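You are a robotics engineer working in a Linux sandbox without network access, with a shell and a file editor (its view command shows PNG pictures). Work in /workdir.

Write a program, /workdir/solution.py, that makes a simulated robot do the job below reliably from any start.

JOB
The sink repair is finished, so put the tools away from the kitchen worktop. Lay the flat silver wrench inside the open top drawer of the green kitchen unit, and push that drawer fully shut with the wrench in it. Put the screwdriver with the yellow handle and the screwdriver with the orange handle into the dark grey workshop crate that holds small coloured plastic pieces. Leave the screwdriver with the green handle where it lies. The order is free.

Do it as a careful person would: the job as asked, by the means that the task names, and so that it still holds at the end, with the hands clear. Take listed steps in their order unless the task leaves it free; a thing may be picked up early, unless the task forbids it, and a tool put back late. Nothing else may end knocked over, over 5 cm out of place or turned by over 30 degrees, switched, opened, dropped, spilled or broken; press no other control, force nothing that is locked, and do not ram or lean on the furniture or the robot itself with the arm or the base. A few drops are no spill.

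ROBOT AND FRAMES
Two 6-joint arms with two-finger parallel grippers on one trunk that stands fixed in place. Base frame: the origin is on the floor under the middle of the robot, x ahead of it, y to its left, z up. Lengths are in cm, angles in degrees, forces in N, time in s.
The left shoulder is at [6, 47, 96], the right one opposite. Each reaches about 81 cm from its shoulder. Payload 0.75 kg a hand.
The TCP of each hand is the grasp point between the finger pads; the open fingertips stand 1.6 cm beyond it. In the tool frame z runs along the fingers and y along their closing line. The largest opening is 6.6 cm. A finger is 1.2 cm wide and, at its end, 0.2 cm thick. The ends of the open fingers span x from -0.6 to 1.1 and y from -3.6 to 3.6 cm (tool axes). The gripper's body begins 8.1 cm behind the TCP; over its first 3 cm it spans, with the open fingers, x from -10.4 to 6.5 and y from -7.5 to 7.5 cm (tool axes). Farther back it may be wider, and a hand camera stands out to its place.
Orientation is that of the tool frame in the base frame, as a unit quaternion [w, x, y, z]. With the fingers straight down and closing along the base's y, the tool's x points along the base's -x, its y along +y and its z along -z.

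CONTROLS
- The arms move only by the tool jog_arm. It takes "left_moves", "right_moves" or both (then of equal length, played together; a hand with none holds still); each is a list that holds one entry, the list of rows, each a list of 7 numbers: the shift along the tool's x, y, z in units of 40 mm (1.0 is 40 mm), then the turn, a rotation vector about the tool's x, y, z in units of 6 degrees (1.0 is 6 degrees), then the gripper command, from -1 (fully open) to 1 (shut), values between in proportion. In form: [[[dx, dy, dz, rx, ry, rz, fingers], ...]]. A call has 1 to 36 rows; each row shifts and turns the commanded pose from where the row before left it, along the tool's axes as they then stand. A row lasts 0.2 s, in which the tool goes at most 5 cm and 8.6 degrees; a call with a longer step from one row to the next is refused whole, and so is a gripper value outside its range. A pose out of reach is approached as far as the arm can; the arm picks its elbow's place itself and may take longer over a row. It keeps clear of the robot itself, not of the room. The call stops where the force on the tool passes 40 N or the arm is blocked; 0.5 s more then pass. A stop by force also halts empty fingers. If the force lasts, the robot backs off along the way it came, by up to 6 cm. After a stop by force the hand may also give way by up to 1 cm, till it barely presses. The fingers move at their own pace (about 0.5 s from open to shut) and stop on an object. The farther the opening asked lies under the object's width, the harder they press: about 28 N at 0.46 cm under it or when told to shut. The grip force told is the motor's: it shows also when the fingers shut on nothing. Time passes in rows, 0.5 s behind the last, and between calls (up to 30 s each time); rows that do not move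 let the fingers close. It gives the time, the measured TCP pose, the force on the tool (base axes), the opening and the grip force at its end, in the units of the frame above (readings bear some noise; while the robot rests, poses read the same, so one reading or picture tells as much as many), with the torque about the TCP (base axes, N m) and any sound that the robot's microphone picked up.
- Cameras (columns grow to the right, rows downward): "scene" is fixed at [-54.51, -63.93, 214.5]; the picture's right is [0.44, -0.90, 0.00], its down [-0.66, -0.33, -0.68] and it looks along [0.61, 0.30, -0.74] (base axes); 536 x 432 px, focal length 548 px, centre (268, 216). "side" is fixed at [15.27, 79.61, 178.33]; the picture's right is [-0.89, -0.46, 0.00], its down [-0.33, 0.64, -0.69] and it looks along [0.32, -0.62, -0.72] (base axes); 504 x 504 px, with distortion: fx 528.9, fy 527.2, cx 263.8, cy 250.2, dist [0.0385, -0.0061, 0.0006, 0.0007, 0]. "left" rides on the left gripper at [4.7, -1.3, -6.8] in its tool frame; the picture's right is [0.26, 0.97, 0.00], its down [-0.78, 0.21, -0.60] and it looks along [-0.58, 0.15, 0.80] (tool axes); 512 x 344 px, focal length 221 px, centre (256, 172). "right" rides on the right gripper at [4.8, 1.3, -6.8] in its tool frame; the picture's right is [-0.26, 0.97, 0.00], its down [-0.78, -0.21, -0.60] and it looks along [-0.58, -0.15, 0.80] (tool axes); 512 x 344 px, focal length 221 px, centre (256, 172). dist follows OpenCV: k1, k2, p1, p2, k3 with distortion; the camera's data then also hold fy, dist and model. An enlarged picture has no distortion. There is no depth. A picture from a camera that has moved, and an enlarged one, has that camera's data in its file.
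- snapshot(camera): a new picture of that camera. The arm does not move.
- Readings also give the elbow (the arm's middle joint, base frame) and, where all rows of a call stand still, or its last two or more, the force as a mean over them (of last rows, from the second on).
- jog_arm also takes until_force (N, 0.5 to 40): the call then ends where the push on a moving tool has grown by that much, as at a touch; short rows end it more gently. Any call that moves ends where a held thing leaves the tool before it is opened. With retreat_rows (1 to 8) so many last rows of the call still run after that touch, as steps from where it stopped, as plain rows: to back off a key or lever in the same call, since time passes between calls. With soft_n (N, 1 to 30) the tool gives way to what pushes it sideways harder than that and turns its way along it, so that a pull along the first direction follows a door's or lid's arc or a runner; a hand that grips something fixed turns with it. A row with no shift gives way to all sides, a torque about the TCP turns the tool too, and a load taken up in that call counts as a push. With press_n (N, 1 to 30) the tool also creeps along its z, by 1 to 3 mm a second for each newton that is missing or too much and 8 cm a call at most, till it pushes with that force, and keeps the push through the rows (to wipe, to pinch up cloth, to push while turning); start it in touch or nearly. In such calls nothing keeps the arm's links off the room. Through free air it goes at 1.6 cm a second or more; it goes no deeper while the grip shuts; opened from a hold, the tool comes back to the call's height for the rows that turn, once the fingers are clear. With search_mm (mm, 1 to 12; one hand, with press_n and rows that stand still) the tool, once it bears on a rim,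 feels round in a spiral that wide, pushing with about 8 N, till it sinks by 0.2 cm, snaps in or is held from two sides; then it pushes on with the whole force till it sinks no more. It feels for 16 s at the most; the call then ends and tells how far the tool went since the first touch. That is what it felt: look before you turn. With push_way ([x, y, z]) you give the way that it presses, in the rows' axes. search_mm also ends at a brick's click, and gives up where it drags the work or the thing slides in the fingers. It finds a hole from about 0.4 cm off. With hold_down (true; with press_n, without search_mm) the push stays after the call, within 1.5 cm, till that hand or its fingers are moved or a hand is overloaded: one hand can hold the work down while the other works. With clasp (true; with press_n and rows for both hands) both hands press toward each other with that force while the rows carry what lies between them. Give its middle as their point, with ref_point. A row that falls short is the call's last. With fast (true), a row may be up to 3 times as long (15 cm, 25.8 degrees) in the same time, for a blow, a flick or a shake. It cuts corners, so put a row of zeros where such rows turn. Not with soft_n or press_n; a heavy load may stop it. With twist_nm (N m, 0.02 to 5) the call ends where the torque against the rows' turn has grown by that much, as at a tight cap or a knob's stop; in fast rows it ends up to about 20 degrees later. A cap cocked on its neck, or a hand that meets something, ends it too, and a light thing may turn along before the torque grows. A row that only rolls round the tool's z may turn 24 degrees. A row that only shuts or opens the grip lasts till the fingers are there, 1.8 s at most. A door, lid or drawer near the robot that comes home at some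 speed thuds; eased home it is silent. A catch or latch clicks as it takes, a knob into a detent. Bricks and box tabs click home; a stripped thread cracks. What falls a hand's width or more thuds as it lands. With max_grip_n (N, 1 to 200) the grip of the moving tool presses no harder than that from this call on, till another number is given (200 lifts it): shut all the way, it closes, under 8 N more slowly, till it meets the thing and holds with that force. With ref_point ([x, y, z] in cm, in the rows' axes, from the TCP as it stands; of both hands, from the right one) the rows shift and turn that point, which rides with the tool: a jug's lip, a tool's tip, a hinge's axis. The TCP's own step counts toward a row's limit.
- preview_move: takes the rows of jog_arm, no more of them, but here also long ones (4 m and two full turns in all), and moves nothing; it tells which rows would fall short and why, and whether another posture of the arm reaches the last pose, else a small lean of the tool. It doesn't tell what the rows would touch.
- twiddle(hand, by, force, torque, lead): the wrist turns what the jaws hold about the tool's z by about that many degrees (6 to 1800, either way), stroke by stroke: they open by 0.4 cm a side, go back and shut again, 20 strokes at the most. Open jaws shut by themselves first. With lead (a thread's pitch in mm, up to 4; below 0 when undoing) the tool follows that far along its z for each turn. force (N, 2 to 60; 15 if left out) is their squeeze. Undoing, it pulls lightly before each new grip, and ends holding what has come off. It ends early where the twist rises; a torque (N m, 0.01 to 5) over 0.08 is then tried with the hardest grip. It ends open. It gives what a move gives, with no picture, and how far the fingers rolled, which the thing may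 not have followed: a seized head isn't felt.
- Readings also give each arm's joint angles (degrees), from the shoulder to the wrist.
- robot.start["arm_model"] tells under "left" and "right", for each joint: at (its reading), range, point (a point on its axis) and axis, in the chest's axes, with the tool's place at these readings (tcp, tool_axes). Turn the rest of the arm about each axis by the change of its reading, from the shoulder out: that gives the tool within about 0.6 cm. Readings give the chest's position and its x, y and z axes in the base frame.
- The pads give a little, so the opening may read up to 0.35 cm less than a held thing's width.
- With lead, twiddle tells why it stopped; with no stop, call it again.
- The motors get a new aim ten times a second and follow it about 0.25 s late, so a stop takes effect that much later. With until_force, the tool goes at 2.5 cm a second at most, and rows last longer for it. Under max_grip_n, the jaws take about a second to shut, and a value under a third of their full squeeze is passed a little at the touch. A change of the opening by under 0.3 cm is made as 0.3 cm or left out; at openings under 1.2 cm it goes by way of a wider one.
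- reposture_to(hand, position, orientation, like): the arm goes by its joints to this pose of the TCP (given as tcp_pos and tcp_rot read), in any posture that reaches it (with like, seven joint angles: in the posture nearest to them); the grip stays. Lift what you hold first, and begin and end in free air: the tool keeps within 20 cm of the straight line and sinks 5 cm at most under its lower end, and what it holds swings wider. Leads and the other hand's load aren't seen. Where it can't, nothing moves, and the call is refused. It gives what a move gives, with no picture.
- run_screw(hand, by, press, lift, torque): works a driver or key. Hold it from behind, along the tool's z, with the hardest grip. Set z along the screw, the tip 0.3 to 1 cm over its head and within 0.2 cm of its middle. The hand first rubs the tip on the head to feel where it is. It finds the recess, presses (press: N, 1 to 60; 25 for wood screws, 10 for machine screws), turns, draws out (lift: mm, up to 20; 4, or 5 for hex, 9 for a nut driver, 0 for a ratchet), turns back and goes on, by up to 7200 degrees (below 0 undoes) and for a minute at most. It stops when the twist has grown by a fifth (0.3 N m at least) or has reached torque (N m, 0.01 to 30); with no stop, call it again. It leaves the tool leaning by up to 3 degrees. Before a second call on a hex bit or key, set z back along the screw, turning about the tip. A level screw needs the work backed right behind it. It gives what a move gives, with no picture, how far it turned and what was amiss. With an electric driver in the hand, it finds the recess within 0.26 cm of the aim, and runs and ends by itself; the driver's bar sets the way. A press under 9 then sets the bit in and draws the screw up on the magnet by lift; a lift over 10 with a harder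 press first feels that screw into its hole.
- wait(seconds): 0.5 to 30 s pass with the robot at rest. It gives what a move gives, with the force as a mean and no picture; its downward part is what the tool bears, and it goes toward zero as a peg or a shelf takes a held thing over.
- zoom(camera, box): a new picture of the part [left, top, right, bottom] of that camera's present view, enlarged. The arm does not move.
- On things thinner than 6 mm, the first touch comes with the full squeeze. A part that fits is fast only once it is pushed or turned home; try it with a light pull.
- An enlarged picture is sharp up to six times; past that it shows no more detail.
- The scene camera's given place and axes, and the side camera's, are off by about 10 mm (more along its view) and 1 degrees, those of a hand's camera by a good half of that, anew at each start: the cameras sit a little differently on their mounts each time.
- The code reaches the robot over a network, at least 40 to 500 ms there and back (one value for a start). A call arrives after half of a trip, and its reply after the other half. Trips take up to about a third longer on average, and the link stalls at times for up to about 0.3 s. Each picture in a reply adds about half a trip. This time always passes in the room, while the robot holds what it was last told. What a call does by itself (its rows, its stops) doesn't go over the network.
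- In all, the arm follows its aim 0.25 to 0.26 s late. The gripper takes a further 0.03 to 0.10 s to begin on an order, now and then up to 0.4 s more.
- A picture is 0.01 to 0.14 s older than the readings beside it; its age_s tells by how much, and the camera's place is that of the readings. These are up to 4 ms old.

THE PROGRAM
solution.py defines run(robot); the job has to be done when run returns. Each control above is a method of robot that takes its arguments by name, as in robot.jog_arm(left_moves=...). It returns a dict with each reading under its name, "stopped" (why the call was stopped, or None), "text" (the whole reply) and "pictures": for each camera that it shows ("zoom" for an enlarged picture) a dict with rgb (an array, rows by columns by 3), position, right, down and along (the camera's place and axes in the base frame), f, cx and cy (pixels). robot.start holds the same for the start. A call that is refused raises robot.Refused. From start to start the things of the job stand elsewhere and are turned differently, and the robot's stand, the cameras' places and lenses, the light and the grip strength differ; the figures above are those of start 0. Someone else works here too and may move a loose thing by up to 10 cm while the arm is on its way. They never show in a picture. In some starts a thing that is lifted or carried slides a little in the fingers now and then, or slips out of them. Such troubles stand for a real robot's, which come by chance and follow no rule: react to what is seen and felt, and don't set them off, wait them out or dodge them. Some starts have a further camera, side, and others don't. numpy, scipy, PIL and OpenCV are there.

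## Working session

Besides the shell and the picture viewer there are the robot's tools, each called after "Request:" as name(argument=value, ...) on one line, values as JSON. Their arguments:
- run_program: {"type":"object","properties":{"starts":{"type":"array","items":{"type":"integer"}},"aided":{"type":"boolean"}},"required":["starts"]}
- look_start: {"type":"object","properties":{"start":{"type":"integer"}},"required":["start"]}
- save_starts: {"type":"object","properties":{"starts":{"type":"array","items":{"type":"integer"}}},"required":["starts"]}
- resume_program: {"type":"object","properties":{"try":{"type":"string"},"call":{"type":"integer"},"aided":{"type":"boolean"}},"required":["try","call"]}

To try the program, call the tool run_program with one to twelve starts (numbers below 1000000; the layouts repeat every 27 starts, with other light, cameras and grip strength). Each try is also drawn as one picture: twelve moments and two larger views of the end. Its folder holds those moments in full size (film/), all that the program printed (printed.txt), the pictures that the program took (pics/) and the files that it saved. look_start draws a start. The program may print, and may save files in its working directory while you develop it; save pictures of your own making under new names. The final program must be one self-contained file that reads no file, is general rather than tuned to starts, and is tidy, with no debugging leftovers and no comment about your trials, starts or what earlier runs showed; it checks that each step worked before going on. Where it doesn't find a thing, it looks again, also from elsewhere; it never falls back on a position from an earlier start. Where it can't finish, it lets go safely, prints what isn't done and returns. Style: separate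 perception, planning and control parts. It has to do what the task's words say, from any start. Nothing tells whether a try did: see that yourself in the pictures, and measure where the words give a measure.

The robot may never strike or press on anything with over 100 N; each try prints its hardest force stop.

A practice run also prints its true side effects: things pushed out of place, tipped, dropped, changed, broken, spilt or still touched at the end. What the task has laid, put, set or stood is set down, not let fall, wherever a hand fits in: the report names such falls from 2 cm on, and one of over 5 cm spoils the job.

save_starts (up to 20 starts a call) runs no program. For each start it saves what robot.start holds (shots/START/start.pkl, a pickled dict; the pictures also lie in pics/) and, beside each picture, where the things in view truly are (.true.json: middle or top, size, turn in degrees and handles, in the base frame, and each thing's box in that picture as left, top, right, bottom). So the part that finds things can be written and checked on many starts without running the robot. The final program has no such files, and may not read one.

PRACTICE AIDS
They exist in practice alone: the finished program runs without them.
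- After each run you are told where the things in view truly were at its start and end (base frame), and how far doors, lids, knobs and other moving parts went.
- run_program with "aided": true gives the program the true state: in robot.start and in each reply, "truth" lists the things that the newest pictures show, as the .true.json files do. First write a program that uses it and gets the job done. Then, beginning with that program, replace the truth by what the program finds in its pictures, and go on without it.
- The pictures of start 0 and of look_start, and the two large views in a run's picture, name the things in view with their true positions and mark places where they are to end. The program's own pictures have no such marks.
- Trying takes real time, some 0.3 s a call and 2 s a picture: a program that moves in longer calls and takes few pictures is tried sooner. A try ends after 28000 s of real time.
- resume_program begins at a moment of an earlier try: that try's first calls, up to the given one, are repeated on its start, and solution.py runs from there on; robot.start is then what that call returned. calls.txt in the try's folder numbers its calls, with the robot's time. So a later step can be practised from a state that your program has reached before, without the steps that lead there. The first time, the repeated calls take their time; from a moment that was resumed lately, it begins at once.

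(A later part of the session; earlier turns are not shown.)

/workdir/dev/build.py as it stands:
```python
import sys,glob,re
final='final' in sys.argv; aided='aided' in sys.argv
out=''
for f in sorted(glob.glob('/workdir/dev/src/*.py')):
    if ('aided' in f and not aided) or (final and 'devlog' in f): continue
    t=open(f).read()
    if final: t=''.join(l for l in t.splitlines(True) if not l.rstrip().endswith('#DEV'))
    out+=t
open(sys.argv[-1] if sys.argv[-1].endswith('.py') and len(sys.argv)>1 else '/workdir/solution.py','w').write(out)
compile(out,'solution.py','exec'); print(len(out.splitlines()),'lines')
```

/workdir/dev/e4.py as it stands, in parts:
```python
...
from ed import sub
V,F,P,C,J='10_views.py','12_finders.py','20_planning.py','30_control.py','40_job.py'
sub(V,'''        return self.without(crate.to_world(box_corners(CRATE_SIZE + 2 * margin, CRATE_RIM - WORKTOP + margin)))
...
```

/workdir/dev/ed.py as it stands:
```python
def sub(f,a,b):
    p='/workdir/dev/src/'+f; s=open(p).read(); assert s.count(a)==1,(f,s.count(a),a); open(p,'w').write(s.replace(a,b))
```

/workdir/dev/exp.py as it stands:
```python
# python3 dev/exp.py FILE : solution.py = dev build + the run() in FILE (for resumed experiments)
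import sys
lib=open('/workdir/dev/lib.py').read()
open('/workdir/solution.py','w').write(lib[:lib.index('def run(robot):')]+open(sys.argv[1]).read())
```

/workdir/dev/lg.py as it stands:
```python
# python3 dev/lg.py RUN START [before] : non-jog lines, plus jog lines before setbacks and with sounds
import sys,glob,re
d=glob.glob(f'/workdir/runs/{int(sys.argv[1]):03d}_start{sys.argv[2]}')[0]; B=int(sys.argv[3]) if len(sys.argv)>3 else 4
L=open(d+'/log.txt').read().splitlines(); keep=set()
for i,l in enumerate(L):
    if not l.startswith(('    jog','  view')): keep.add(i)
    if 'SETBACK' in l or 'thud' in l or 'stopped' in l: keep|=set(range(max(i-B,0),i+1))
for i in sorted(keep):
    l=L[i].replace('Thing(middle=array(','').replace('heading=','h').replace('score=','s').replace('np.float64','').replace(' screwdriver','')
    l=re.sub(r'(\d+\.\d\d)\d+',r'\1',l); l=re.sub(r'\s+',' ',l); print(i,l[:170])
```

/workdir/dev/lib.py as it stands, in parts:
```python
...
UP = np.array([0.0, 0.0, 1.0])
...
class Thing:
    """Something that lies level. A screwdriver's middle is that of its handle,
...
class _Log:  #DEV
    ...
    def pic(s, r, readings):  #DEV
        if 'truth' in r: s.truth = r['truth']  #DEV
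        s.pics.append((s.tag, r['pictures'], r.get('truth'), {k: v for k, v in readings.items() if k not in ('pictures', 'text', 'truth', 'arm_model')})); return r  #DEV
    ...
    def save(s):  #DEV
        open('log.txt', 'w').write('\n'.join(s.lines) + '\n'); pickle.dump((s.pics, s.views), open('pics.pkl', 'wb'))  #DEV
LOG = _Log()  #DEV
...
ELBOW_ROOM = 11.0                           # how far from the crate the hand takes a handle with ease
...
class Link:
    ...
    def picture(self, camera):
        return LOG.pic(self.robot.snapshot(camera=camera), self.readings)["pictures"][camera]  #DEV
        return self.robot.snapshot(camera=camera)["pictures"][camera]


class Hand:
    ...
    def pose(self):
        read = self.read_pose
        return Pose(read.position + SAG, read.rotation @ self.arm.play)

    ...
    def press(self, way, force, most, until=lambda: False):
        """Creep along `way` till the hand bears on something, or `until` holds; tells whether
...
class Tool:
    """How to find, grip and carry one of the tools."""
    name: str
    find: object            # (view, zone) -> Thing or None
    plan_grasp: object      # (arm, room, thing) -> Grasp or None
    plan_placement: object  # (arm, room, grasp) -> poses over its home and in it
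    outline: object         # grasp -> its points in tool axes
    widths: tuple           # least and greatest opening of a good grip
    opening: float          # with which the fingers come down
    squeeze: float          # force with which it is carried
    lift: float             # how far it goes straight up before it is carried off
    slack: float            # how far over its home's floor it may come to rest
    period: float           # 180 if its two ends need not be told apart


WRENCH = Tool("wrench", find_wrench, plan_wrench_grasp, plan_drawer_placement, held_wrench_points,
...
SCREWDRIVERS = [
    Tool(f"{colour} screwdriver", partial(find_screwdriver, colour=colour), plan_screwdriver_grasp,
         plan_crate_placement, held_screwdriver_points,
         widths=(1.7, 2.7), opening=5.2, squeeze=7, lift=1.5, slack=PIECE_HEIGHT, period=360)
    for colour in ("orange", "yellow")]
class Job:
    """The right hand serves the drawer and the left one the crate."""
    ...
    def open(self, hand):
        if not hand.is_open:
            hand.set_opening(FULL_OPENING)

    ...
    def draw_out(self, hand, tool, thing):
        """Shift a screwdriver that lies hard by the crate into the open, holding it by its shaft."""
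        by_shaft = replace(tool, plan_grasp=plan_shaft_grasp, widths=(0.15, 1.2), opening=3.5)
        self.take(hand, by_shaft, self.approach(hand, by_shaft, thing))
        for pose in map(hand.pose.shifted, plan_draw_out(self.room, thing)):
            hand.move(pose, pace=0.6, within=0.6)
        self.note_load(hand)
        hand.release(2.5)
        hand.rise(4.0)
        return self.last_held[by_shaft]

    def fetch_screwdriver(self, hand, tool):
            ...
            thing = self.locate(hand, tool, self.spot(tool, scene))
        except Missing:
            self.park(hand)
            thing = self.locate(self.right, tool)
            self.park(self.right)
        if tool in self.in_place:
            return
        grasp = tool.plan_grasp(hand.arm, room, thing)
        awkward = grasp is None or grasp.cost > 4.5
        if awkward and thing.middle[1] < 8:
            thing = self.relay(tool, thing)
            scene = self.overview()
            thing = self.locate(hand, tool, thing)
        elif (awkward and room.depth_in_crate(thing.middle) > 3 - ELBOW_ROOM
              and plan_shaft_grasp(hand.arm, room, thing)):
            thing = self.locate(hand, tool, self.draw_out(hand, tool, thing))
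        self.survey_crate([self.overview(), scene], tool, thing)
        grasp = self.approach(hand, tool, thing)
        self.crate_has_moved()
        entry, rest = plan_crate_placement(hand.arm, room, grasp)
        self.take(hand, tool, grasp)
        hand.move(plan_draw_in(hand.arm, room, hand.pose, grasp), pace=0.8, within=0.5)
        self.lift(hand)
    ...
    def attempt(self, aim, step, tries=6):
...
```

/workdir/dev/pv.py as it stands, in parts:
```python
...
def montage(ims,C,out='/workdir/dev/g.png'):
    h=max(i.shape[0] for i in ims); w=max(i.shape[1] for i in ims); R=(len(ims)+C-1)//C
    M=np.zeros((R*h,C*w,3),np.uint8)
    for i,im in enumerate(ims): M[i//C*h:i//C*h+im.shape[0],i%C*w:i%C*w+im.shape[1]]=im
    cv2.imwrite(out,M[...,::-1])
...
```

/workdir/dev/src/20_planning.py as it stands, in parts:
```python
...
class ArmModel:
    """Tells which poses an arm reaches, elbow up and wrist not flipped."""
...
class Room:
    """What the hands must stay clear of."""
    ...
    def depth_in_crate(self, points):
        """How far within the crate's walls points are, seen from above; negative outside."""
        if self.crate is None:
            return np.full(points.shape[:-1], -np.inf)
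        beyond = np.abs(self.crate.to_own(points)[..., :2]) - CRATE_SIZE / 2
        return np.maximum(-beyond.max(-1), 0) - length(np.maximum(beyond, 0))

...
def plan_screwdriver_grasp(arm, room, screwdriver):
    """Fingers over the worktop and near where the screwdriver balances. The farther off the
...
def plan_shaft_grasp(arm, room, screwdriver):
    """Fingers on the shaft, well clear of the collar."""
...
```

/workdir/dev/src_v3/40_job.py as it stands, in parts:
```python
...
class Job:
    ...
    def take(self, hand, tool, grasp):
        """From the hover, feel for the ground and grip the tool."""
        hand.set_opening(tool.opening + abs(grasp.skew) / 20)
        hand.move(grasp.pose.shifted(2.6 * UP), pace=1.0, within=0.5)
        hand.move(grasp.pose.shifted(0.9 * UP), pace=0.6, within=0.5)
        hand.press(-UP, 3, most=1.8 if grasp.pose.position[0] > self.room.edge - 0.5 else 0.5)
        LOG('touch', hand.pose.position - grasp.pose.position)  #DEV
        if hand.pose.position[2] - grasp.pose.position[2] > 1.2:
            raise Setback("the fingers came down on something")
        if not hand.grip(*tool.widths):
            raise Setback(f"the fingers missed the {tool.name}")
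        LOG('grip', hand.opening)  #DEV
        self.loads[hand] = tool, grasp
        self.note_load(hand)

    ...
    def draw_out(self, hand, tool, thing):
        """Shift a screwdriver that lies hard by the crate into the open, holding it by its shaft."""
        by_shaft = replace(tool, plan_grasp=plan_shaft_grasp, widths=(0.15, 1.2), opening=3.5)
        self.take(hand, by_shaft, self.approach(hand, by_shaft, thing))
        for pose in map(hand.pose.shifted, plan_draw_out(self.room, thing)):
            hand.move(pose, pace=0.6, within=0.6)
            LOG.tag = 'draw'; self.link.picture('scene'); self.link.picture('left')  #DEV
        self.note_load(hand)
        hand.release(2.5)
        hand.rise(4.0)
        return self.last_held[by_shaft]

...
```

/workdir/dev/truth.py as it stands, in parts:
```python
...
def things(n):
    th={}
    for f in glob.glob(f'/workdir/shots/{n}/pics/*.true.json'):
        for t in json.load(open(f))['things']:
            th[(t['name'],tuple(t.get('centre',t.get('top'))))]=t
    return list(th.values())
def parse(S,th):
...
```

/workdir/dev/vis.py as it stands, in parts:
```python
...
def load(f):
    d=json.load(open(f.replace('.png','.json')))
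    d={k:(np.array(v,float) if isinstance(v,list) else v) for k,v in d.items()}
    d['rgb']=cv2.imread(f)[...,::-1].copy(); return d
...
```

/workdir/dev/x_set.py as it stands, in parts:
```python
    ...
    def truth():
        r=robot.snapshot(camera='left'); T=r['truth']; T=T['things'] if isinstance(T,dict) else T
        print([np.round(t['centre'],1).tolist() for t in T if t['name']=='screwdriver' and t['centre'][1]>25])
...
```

```bash
cd /workdir && for s in 0 13 23; do echo "--- $s"; python3 dev/lg.py 39 $s 1 | sed -n '/DELIB/,$p' | grep -v "search.*None" | cut -c1-165 | head -32; done; python3 - <<'E'
import sys; sys.path.insert(0,'dev'); import pv, cv2, numpy as np
ims=[]
for s in (0,7,13,23):
    P,V=pv.load(f'39/{s}')
    i=[k for k,p in enumerate(P) if p[0]=='watch'][0]+1
    for k in (i,len(P)-1):
        ims.append(cv2.resize(P[k][1]['scene']['rgb'][170:432,40:340],(450,393)))
pv.montage(ims,4)
E
```

```text
--- 0
42 DELIBERATE DROP [ 73.66 52.22 110.07] 10.14
43  jog 52.10 l 1 [73.76, 52.25, 110.06] F [18.6, -1.3, 8.4] w 3.67 g0 res 2.9 ['heard: thud']
44  jog 53.10 l 2 [73.76, 52.26, 110.03] F [18.0, -2.1, 7.7] w 3.67 g0 res 2.9 
45 SETBACK it slipped out of the fingers
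46 ===== put the orange into the crate
51 search orange [75.63 49.94 93.78] [76.41, 51.61, 93.78]), h(67.98), s(0.65)) 0.65
52 ===== lay the fallen orange down properly
54 search orange [75.59 49.88 93.78] [75.73, 51.04, 93.78]), h(68.35), s(0.67)) 0.68
55 grasp orange [75.73, 51.04, 93.78]), h(68.35), s(0.67)) pitch 42.00 skew -16.00 cost 15.20 [75.19 50.95 94.61]
59 hover saw [76.07, 50.08, 93.78]), h(67.09), s(0.86)) [-0.77 -0.67 0. ] 0.87
60 crate placement 22.69 [ 71.69 51.14 109.3 ] [71.69 51.14 94.04] 3.20 4.89 fall 2.49 raised 6 roll 0 crowding 7.79
68 touch [0.26 0.19 0.3 ]
71 grip 2.21
73  jog 83.50 l 4 [74.75, 50.08, 96.1] F [12.8, -0.8, -5.4] w 2.27 g9 res 1.2 
74  jog 85.20 l 4 [74.63, 49.95, 99.16] F [-12.6, 1.3, -4.9] w 2.27 g9 res 1.2 ['stopped in row 4 (left hand): the force on the tool passed its limit at 40 N (the re
75 carry [71.69 51.14 99.44]
84 laid [0.15 0.18 2.48]
93 check [72.97, 51.61, 95.39]), h(13.41), s1.0) [72.64, 52.73, 93.78]), h(20.42), s(0.61)) 0.62
94 ===== take the left hand clear
96 ===== take the right hand clear
--- 13
46 DELIBERATE DROP [ 70.88 54.92 104.97] 9.35
47  jog 60.90 l 1 [70.85, 54.94, 105.25] F [-1.2, 0.5, -1.1] w 3.68 g0 res 5.6 ['heard: thud']
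48  jog 62.00 l 2 [70.85, 54.94, 105.25] F [-1.3, 0.5, -2.5] w 3.68 g0 res 5.6 
49 SETBACK it slipped out of the fingers
50 ===== put the orange into the crate
57 search orange [71.15 54.16 93.78] [71.4 , 52.76, 93.78]), h(-24.20), s(0.59)) 0.60
58 ===== lay the fallen orange down properly
60 search orange [71.15 54.16 93.78] [71.27, 52.69, 93.78]), h(-24.17), s(0.59)) 0.60
61 grasp orange [71.27, 52.69, 93.78]), h(-24.17), s(0.59)) pitch 30.00 skew 8.00 cost 8.80 [68.87 53.55 94.57]
66 hover saw [68.6 , 53.77, 93.78]), h(-24.08), s(0.52)) [-2.87 -0.1 0. ] 0.52
71 search orange [71.27 52.69 93.78] [70.39, 53.19, 93.78]), h(-26.13), s(0.57)) 0.58
72 grasp orange [70.39, 53.19, 93.78]), h(-26.13), s(0.57)) pitch 21.00 skew 4.00 cost 6.76 [68.13 54.08 94.64]
77 hover saw [68.58, 53.89, 93.78]), h(-26.99), s(0.46)) [-1.93 -0.17 0. ] 0.46
78 crate placement 13.87 [ 68.95 56.33 110.99] [68.95 56.33 93.89] 3.74 4.59 fall 2.15 raised 0 roll 32 crowding 8.25
89 touch [ 0.4 -0.08 -0.36]
92 grip 2.26
93  jog 108.00 l 2 {'max_grip_n': 7} [68.07, 53.82, 93.96] F [1.4, -0.1, 6.2] w 2.32 g8 res 3.8 
94  jog 110.40 l 4 [67.88, 53.83, 96.85] F [-5.4, -0.9, -2.0] w 0.42 g0 res 2.8 ['stopped in row 4 (left hand): the held thing left the tool; the commanded pose is n
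95 SETBACK it slipped out of the fingers
99 ===== lay the fallen orange down properly
177 SETBACK the orange is not to be seen
178 ===== take the left hand clear
180 ===== take the right hand clear
--- 23
43 DELIBERATE DROP [ 72.49 45.85 112.07] 11.63
44  jog 51.50 l 1 [72.51, 45.77, 112.76] F [-20.6, -2.6, -7.6] w 3.70 g0 res 2.9 ['heard: thud']
45  jog 52.50 l 2 [72.52, 45.78, 112.77] F [-19.3, -2.5, -6.7] w 3.70 g0 res 2.9 
46 SETBACK it slipped out of the fingers
47 ===== put the orange into the crate
52 search orange [72.58 45.65 93.78] [71.84, 46.43, 93.78]), h(-52.05), s(0.67)) 0.68
53 ===== lay the fallen orange down properly
56 search orange [72.49 45.74 93.78] [72.37, 45.97, 93.78]), h(-50.52), s(0.72)) 0.73
57 grasp orange [72.37, 45.97, 93.78]), h(-50.52), s(0.72)) pitch 36.00 skew 16.00 cost 18.10 [72.9 45.18 94.41]
58 SETBACK there is no clear way for the hand
59 ===== lay the fallen orange down properly
61 search orange [72.49 45.72 93.78] [72.8 , 45.74, 93.78]), h(-53.11), s(0.71)) 0.72
62 grasp orange [72.8 , 45.74, 93.78]), h(-53.11), s(0.71)) pitch 39.00 skew 16.00 cost 18.01 [73.27 44.95 94.39]
67 hover saw [70.24, 46.79, 93.78]), h(-51.26), s(0.84)) [-2.38 -1.42 0. ] 0.84
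68 crate placement 14.94 [ 76.06 43.44 110.14] [76.06 43.44 93.75] 2.61 2.65 fall 1.45 raised 6 roll 24 crowding 2.80
75 touch [ 0.33 -0.03 0.64]
77  jog 84.40 l 2 [73.46, 42.97, 95.8] F [-5.2, 0.5, 1.9] w 0.00 g26 res 0.7 
78 SETBACK the fingers missed the orange
85 ===== lay the fallen orange down properly
92 search orange [74.05 45.21 91. ] [71.55, 45.35, 93.78]), h(-55.80), s(0.67)) 0.67
93 grasp orange [71.55, 45.35, 93.78]), h(-55.80), s(0.67)) pitch 33.00 skew 16.00 cost 33.41 [72.89 43.19 94.37]
98 hover saw [70.16, 46.33, 93.78]), h(-53.29), s(0.80)) [-1.6 -0.59 0. ] 0.80
99 crate placement 13.86 [ 72.99 43.49 109.17] [75.99 43.34 93.75] 2.15 2.71 fall 0.60 raised 0 roll 24 crowding 2.56
106 touch [ 0.27 -0.03 0.77]
108  jog 115.80 l 2 [72.75, 42.99, 94.93] F [18.7, 1.3, 5.2] w 0.00 g24 res 0.6 
109 SETBACK the fingers missed the orange
113 ===== take the left hand clear
114 SETBACK there is no clear way for the hand
115  jog 121.30 l 1 [71.47, 43.18, 99.86] F [-13.7, 0.5, -3.0] w 2.00 g0 res 0.6 ['stopped in row 1 (left hand): the force on the tool passed its limit at 40 N (the 
118 ===== take the left hand clear
121 ===== take the right hand clear
```

View /workdir/dev/g.png

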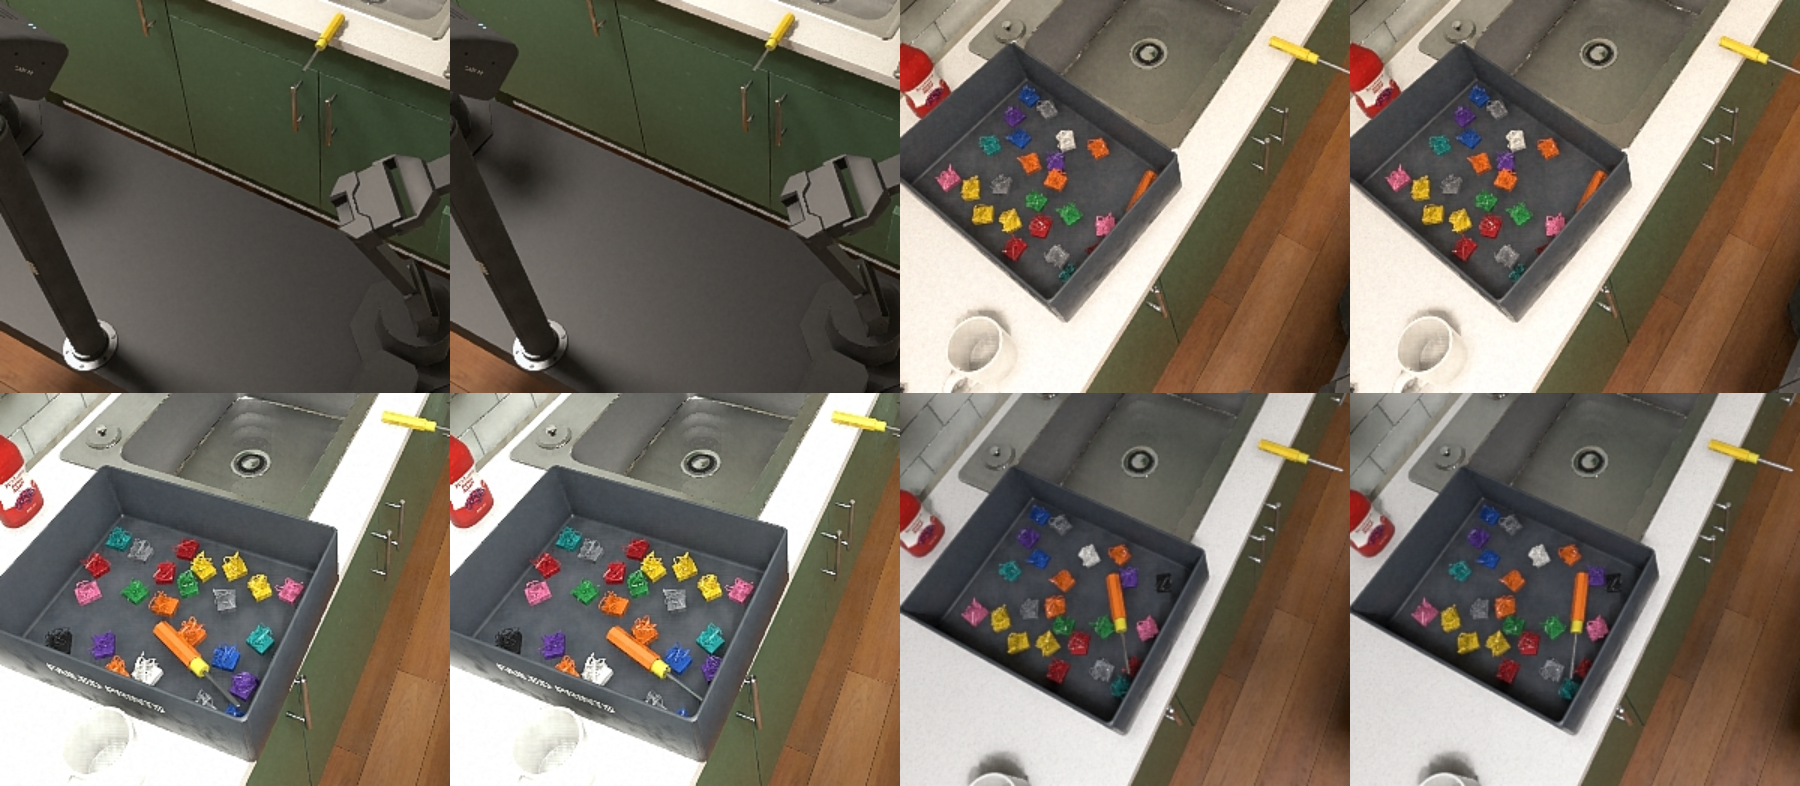

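```bash
cd /workdir && cp -r dev/src dev/src_v4_retake && cp dev/src_v3/*.py dev/src/ && python3 - <<'E'
import sys; sys.path.insert(0,'/workdir/dev')
from ed import sub
sub('40_job.py','''            LOG.tag = 'draw'; self.link.picture('scene'); self.link.picture('left')  #DEV
''','')
sub('40_job.py','''        hand.press(-UP, 3, most=1.8 if grasp.pose.position[0] > self.room.edge - 0.5 else 0.5)
''','''        hand.press(-UP, 3, most=tool.feel)
''')
sub('40_job.py','''    period: float       # 180 if its two ends need not be told apart
''','''    period: float       # 180 if its two ends need not be told apart
    feel: float = 1.8   # how far down the fingers feel for the ground
''')
sub('40_job.py','''opening=3.5)''','''opening=3.5, feel=0.5)''')
E
python3 dev/build.py dev/lib.py; python3 dev/build.py; sed -n '/^grip 2/,/^laid/p' runs/033_start259/log.txt | cut -c1-150 | head -60; grep -h "left the tool" runs/0[0-3]*/log.txt | cut -c1-100 | head -30
```

```text
1922 lines
1922 lines
grip 2.14
    jog 162.00 l 4  [58.77, 15.86, 92.83] F [-15.5, 11.9, 3.7] w 2.14 g27 res 8.0 
    jog 163.00 l 1  [59.07, 16.16, 92.81] F [-17.7, 11.4, 4.4] w 2.14 g27 res 7.9 
    jog 164.20 l 2 {'max_grip_n': 7} [59.09, 16.14, 92.81] F [-17.3, 10.9, 2.1] w 2.18 g8 res 7.8 
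    jog 165.30 l 2  [59.14, 16.48, 93.07] F [-13.3, 11.0, -2.8] w 2.18 g8 res 7.5 
    jog 166.50 l 2  [59.12, 16.39, 93.28] F [-7.5, 8.1, -6.0] w 2.18 g9 res 7.4 
    jog 167.60 l 2  [59.11, 16.33, 93.31] F [1.8, -0.9, -6.4] w 2.18 g8 res 7.4 
    jog 168.70 l 2  [59.09, 16.04, 93.97] F [2.3, -0.8, -8.5] w 2.18 g8 res 7.4 
carry [ 62.3   32.36 108.99] [ 73.26  46.66 108.99]
    jog 173.20 l 18  [72.66, 46.81, 111.69] F [-29.8, -1.4, -13.9] w 2.18 g8 res 1.0 
    jog 174.50 l 3  [73.24, 46.98, 109.4] F [-25.8, 0.3, -9.5] w 2.18 g8 res 0.9 
    jog 177.10 l 7  [76.27, 46.91, 96.75] F [-29.9, -0.9, -4.5] w 2.18 g8 res 0.7 
    jog 178.70 l 3 {'press_n': 3} [76.44, 46.92, 96.26] F [8.2, 0.5, 6.1] w 2.18 g8 res 0.8 
    jog 180.00 l 3 {'press_n': 3} [76.43, 46.9, 95.26] F [11.0, 0.6, 6.1] w 2.18 g8 res 1.1 
    jog 181.40 l 3 {'press_n': 3} [76.53, 46.88, 94.82] F [-10.4, -0.7, 1.3] w 2.18 g8 res 1.2 
    jog 182.80 l 3 {'press_n': 3} [76.68, 46.93, 94.8] F [22.2, 0.7, 12.6] w 2.18 g8 res 1.3 
    jog 184.10 l 3 {'press_n': 3} [76.69, 46.92, 94.8] F [-3.4, 1.2, 2.9] w 2.18 g9 res 1.2 
laid [0.43 0.27 0.83]
grip 2.14
    jog 244.60 r 16  [58.33, 1.4, 92.98] F [-12.2, -17.7, 6.3] w 2.14 g27 res 3.2 
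    jog 245.50 r 1  [58.18, 1.72, 92.99] F [-13.4, -19.5, 3.5] w 2.14 g27 res 3.2 
    jog 246.90 r 3 {'press_n': 3} [58.13, 2.01, 92.98] F [-0.1, -0.2, 7.9] w 2.14 g27 res 3.2 
    jog 248.20 r 3 {'press_n': 3} [58.14, 2.04, 92.97] F [-9.0, -12.7, 6.2] w 2.14 g27 res 3.2 
laid [0.04 0.22 0.1 ]
grip 2.18
    jog 294.80 l 4  [57.42, 5.92, 92.58] F [11.6, -21.4, 7.9] w 2.14 g26 res 5.2 
    jog 296.10 l 3  [58.01, 7.17, 92.58] F [11.0, -19.3, 8.2] w 2.14 g27 res 5.3 
    jog 297.30 l 2 {'max_grip_n': 7} [58.12, 7.35, 92.59] F [11.7, -20.0, 7.8] w 2.21 g8 res 5.3 
    jog 298.50 l 2  [58.5, 8.58, 92.58] F [-5.3, 3.3, -2.3] w 2.21 g8 res 5.2 
    jog 299.80 l 3  [58.49, 8.34, 93.05] F [-5.7, 5.6, -6.0] w 2.18 g8 res 5.1 
    jog 301.00 l 2  [58.13, 7.32, 93.54] F [-1.7, 2.2, -5.6] w 2.18 g8 res 5.0 
carry [ 61.81  32.92 109.11] [ 73.24  56.57 109.11]
    jog 306.70 l 24  [72.97, 56.26, 110.57] F [-29.3, -2.3, -12.5] w 2.18 g8 res 1.1 
    jog 307.80 l 2  [73.28, 56.96, 109.59] F [-30.5, -1.4, -11.8] w 2.18 g8 res 0.9 
    jog 310.40 l 7  [76.37, 57.02, 97.51] F [-21.1, -1.9, -2.3] w 2.18 g9 res 0.5 
    jog 311.70 l 3 {'press_n': 3} [76.47, 56.99, 97.0] F [4.3, -0.8, 5.6] w 2.18 g8 res 0.6 
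    jog 313.00 l 3 {'press_n': 3} [76.48, 56.99, 95.95] F [7.2, -0.7, 4.8] w 2.18 g8 res 0.9 
    jog 314.40 l 3 {'press_n': 3} [76.57, 57.04, 95.35] F [14.6, 1.1, 7.3] w 2.18 g8 res 1.0 
    jog 315.70 l 3 {'press_n': 3} [76.6, 57.06, 95.33] F [13.0, -0.1, 7.4] w 2.18 g8 res 1.0 
    jog 317.10 l 3 {'press_n': 3} [76.62, 57.07, 95.33] F [8.3, 0.6, 7.3] w 2.18 g8 res 1.0 
laid [0.41 0.08 1.2 ]
    jog 39.10 r 27  [58.81, -63.37, 98.0] F [8.5, -2.5, 4.2] w 0.00 ['heard: thud', 'stopped in row 
    jog 277.80 l 8  [59.12, 19.3, 104.02] F [-4.6, 2.5, -3.5] w 0.00 ['heard: thud', 'stopped in row
    jog 284.60 r 4  [53.48, -1.8, 94.88] F [13.4, 18.7, 5.1] w 0.00 ['stopped in row 1 (right hand):
    jog 141.00 l 16  [63.3, 19.06, 102.43] F [-6.6, 4.8, -3.2] w 0.00 res 5.2 ['heard: thud', 'stopp
    jog 243.70 r 6  [59.53, -0.85, 97.62] F [-3.3, -3.2, -1.1] w 0.00 res 2.9 ['heard: thud, thud', 
    jog 82.40 r 9  [44.13, -65.68, 82.01] F [5.1, -1.7, 1.1] w 0.00 g20 res 19.1 ['stopped in row 9 
    jog 40.30 r 22  [50.57, -58.57, 96.04] F [-10.9, 1.0, -4.2] w 0.00 g22 res 11.6 ['heard: thud', 
    jog 160.70 l 19  [60.33, 23.43, 102.31] F [9.1, -5.1, 4.5] w 0.00 g4 res 9.4 ['stopped in row 5 
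    jog 214.60 l 2  [74.26, 40.96, 96.49] F [2.5, 0.2, 1.2] w 0.00 g0 res 2.4 ['stopped in row 2 (le
    jog 183.30 l 2  [64.05, 28.6, 96.27] F [-1.2, -0.3, -0.3] w 0.00 g13 res 2.3 ['stopped in row 2 
    jog 324.40 l 21  [59.6, 16.61, 103.03] F [5.9, -3.2, 3.2] w 0.00 g0 res 7.4 ['stopped in row 6 (
    jog 168.00 l 18  [64.25, 40.09, 111.18] F [-1.2, 1.0, 0.8] w 0.00 g14 res 7.6 ['heard: thud, thu
    jog 110.40 l 4  [67.88, 53.83, 96.85] F [-5.4, -0.9, -2.0] w 0.42 g0 res 2.8 ['stopped in row 4 
```

```bash
cd /workdir && cat > /tmp/t.py <<'E'
import sys,pickle,numpy as np
sys.path.insert(0,'/workdir/dev'); import truth, lib as S
rng=np.random.default_rng(1)
for n in range(27):
    st=pickle.load(open(f'/workdir/shots/{n}/start.pkl','rb')); o=truth.parse(S,truth.things(n))
    L=S.ArmModel(st['arm_model']['left'],np.array(st['chest position']))
    t=o['orange']; out=[]
    for dy in (0,1,2):
        c=S.replace(o['crate'],middle=o['crate'].middle-[dy/2,dy,0]); room=S.Room(o['edge'],c)
        g=S.plan_screwdriver_grasp(L,room,t); out.append('%.1f:%s'%(room.depth_in_crate(t.middle),'%.1f'%g.cost if g else '--'))
    print(n,*out,end=' | ')
print()
n=25; st=pickle.load(open(f'/workdir/shots/{n}/start.pkl','rb')); o=truth.parse(S,truth.things(n))
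L=S.ArmModel(st['arm_model']['left'],np.array(st['chest position'])); room=S.Room(o['edge'],o['crate'])
for h in (0,30,-30,60,-60,90):
  for x in (58,61,64,67):
    out=[]
    for y in (30,32,34,36,37.5):
        t=S.Thing(np.array([x,y,92.08]),float(h)); g=S.plan_screwdriver_grasp(L,room,t); s=S.plan_shaft_grasp(L,room,t)
        out.append('%.0f:%s/%s'%(room.depth_in_crate(t.middle),'%.0f'%g.cost if g else '--','%.0f'%s.cost if s else '--'))
    print(h,x,*out,end=' | ')
  print()
E
python3 /tmp/t.py
```

```text
0 -8.4:0.4 -7.4:0.3 -6.4:0.5 | 1 -10.4:0.3 -9.4:0.3 -8.4:0.3 | 2 -12.9:0.3 -11.9:0.3 -10.9:0.3 | 3 -11.8:0.3 -10.8:0.3 -9.7:0.3 | 4 -14.3:0.5 -13.2:0.5 -12.1:0.5 | 5 -10.5:0.3 -9.5:0.3 -8.6:0.6 | 6 -12.6:0.3 -11.6:0.3 -10.6:0.3 | 7 -15.6:0.3 -14.6:0.3 -13.5:0.3 | 8 -9.8:0.3 -8.8:0.3 -7.7:0.4 | 9 -9.4:0.3 -8.4:0.3 -7.4:0.3 | 10 -17.7:0.3 -16.6:0.3 -15.5:0.3 | 11 -8.2:0.3 -7.1:0.3 -6.0:0.4 | 12 -18.9:0.3 -17.9:0.3 -16.9:0.3 | 13 -17.7:0.4 -16.7:0.3 -15.7:0.3 | 14 -18.7:0.3 -17.6:0.3 -16.6:0.3 | 15 -5.8:2.4 -4.9:38.4 -3.9:-- | 16 -18.7:0.3 -17.6:0.3 -16.5:0.3 | 17 -16.5:0.3 -15.4:0.3 -14.3:0.3 | 18 -6.5:0.3 -5.4:0.3 -4.3:0.4 | 19 -16.4:0.3 -15.4:0.3 -14.3:0.3 | 20 -9.8:0.3 -8.8:0.5 -7.9:1.3 | 21 -11.0:0.3 -9.9:0.3 -8.8:0.3 | 22 -16.0:0.3 -14.9:0.3 -13.8:0.3 | 23 -9.5:0.3 -8.5:0.3 -7.4:0.3 | 24 -17.5:0.3 -16.4:0.3 -15.3:0.3 | 25 -12.6:0.3 -11.6:0.3 -10.5:0.3 | 26 -8.9:0.3 -8.0:0.4 -7.1:0.3 | 
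0 58 -8:0/1 -6:0/1 -4:2/1 -2:3/1 -1:4/1 | 0 61 -8:0/1 -6:1/1 -4:23/1 -2:--/1 -1:--/1 | 0 64 -9:1/1 -7:4/1 -5:--/1 -3:--/1 -1:--/1 | 0 67 -9:1/1 -7:4/1 -5:27/3 -3:--/3 -1:--/3 | 
30 58 -8:0/1 -6:0/1 -4:0/1 -2:0/1 -1:0/1 | 30 61 -8:0/1 -6:0/1 -4:1/1 -2:8/1 -1:10/1 | 30 64 -9:0/1 -7:0/1 -5:1/1 -3:26/1 -1:--/1 | 30 67 -9:0/1 -7:0/1 -5:1/1 -3:22/1 -1:--/2 | 
-30 58 -8:1/1 -6:3/1 -4:26/1 -2:48/1 -1:--/1 | -30 61 -8:4/1 -6:13/1 -4:30/1 -2:--/1 -1:--/1 | -30 64 -9:8/3 -7:18/3 -5:41/4 -3:--/4 -1:--/5 | -30 67 -9:9/-- -7:21/-- -5:41/-- -3:--/-- -1:--/-- | 
60 58 -8:0/1 -6:0/1 -4:0/1 -2:0/1 -1:0/1 | 60 61 -8:0/2 -6:0/2 -4:0/1 -2:1/1 -1:5/1 | 60 64 -9:1/3 -7:1/3 -5:0/2 -3:2/2 -1:10/2 | 60 67 -9:4/5 -7:3/4 -5:2/3 -3:3/3 -1:10/2 | 
-60 58 -8:9/4 -6:9/4 -4:8/4 -2:15/4 -1:24/6 | -60 61 -8:12/-- -6:13/-- -4:12/-- -2:17/-- -1:32/-- | -60 64 -9:16/-- -7:20/-- -5:19/-- -3:32/-- -1:45/-- | -60 67 -9:17/-- -7:30/-- -5:--/-- -3:--/-- -1:--/-- | 
90 58 -8:4/1 -6:3/1 -4:2/1 -2:2/2 -1:2/3 | 90 61 -8:8/2 -6:6/2 -4:5/2 -2:4/3 -1:6/3 | 90 64 -9:12/3 -7:10/3 -5:9/3 -3:7/4 -1:9/5 | 90 67 -9:16/6 -7:15/5 -5:13/6 -3:12/6 -1:16/8 | 
```

```bash
cd /workdir && python3 - <<'E'
import sys; sys.path.insert(0,'/workdir/dev')
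from ed import sub
sub('40_job.py','''        awkward = grasp is None or grasp.cost > 4.5
        if awkward and thing.middle[1] < 8:''','''        cost = np.inf if grasp is None else grasp.cost
        if cost > 4.5 and thing.middle[1] < 8:''')
sub('40_job.py','''        elif (awkward and room.depth_in_crate(thing.middle) > 3 - ELBOW_ROOM
              and plan_shaft_grasp(hand.arm, room, thing)):''','''        elif (cost > 12 and room.depth_in_crate(thing.middle) > 3 - ELBOW_ROOM
              and plan_shaft_grasp(hand.arm, room, thing)):''')
E
python3 dev/build.py dev/lib.py
cat > dev/x_shaft.py <<'E'
def run(robot):
    LOG.truth = None; LOG.pic(robot.start, robot.start)
    try: _run(robot)
    finally: LOG.save()
def _run(robot):
    job = Job(robot)
    calls = []
    def plan(arm, room, thing):
        calls.append(1)
        return None if len(calls) == 1 else plan_screwdriver_grasp(arm, room, thing)
    tool = replace(SCREWDRIVERS[0], plan_grasp=plan)
    job.attempt("find the worktop", job.survey)
    job.attempt("orange", partial(job.stow, tool))
    for hand in (job.left, job.right):
        job.attempt(f"take the {hand.side} hand clear", partial(job.park, hand))
E
python3 dev/exp.py dev/x_shaft.py
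```

```text
1922 lines
```

Request:
run_program(starts=[15,18], aided=true)

```text
start 15: the program ran to its end; ended at 105 s after 82 calls; force stops 0; side effects: none; picture: runs/040_start15/film.png
truly, at the start (base frame, cm): ten millimeter wrench middle [58.0, -31.1, 91.3], turned -107.0 degrees; top kitchen unit drawer inside top [49.8, -72.9, 76.8], turned -90.0 degrees; top kitchen unit drawer middle [43.2, -72.9, 78.7], slid to 32.0 (shut 0.0, open 47.5); screwdriver middle [47.0, -5.3, 92.1], turned 82.0 degrees; scrap crate middle [63.0, 42.4, 97.2], turned 94.0 degrees; screwdriver middle [47.0, 15.7, 92.1], turned 82.0 degrees; failed print middle [51.8, 44.7, 92.8], turned -109.0 degrees; failed print middle [52.5, 54.7, 92.7], turned 35.0 degrees; failed print middle [54.8, 48.8, 92.8], turned -143.0 degrees; failed print middle [54.7, 39.9, 92.8], turned -118.0 degrees; failed print middle [52.2, 31.2, 92.9], turned -104.0 degrees; failed print middle [52.7, 26.4, 93.0], turned 89.0 degrees; failed print middle [61.2, 43.5, 92.8], turned 109.0 degrees; failed print middle [60.9, 38.6, 92.9], turned 81.0 degrees; failed print middle [60.9, 56.9, 92.7], turned -35.0 degrees; failed print middle [59.7, 32.0, 92.9], turned 97.0 degrees
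truly, at the end (base frame, cm): ten millimeter wrench middle [58.0, -31.1, 91.3], turned -107.0 degrees; top kitchen unit drawer inside top [49.8, -72.9, 76.8], turned -90.0 degrees; top kitchen unit drawer middle [43.2, -72.9, 78.7], slid to 32.0 (shut 0.0, open 47.5); screwdriver middle [47.0, -5.3, 92.1], turned 82.0 degrees; scrap crate middle [63.0, 42.4, 97.2], turned 93.0 degrees; screwdriver middle [60.4, 34.5, 92.8], turned -84.0 degrees; failed print middle [52.5, 54.7, 92.7], turned 35.0 degrees; failed print middle [51.8, 44.7, 92.8], turned -109.0 degrees; failed print middle [54.8, 48.8, 92.8], turned -143.0 degrees
truly, parts that move: top kitchen unit drawer slides from 0 (shut) to 475 (open) mm: 320 at the start, 320 to 320 on the way, 320 at the end

start 18: the program ran to its end; ended at 115 s after 79 calls; force stops 0; side effects: none; picture: runs/040_start18/film.png
truly, at the start (base frame, cm): ten millimeter wrench middle [65.7, -35.5, 91.3], turned 116.0 degrees; top kitchen unit drawer inside top [54.8, -72.9, 76.8], turned -90.0 degrees; top kitchen unit drawer middle [48.2, -72.9, 78.7], slid to 32.0 (shut 0.0, open 47.5); screwdriver middle [52.0, -5.3, 92.1], turned 82.0 degrees; scrap crate middle [72.8, 42.7, 97.2], turned -85.0 degrees; screwdriver middle [52.0, 15.7, 92.1], turned 82.0 degrees; failed print middle [62.3, 46.0, 92.8], turned -40.0 degrees; failed print middle [62.1, 37.1, 92.9], turned 10.0 degrees; failed print middle [62.4, 56.0, 92.7], turned -6.0 degrees; failed print middle [63.8, 51.4, 92.7], turned -126.0 degrees; failed print middle [64.7, 41.5, 92.8], turned 72.0 degrees; failed print middle [67.9, 48.0, 92.8], turned 37.0 degrees
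truly, at the end (base frame, cm): ten millimeter wrench middle [65.7, -35.5, 91.3], turned 116.0 degrees; top kitchen unit drawer inside top [54.8, -72.9, 76.8], turned -90.0 degrees; top kitchen unit drawer middle [48.2, -72.9, 78.7], slid to 32.0 (shut 0.0, open 47.5); screwdriver middle [52.0, -5.3, 92.1], turned 82.0 degrees; scrap crate middle [72.8, 42.7, 97.2], turned -86.0 degrees; screwdriver middle [68.8, 52.4, 92.7], turned -84.0 degrees
truly, parts that move: top kitchen unit drawer slides from 0 (shut) to 475 (open) mm: 320 at the start, 320 to 320 on the way, 320 at the end
```

```bash
cd /workdir && python3 dev/build.py && cp -r dev/src dev/src_v5
```

```text
1922 lines
```

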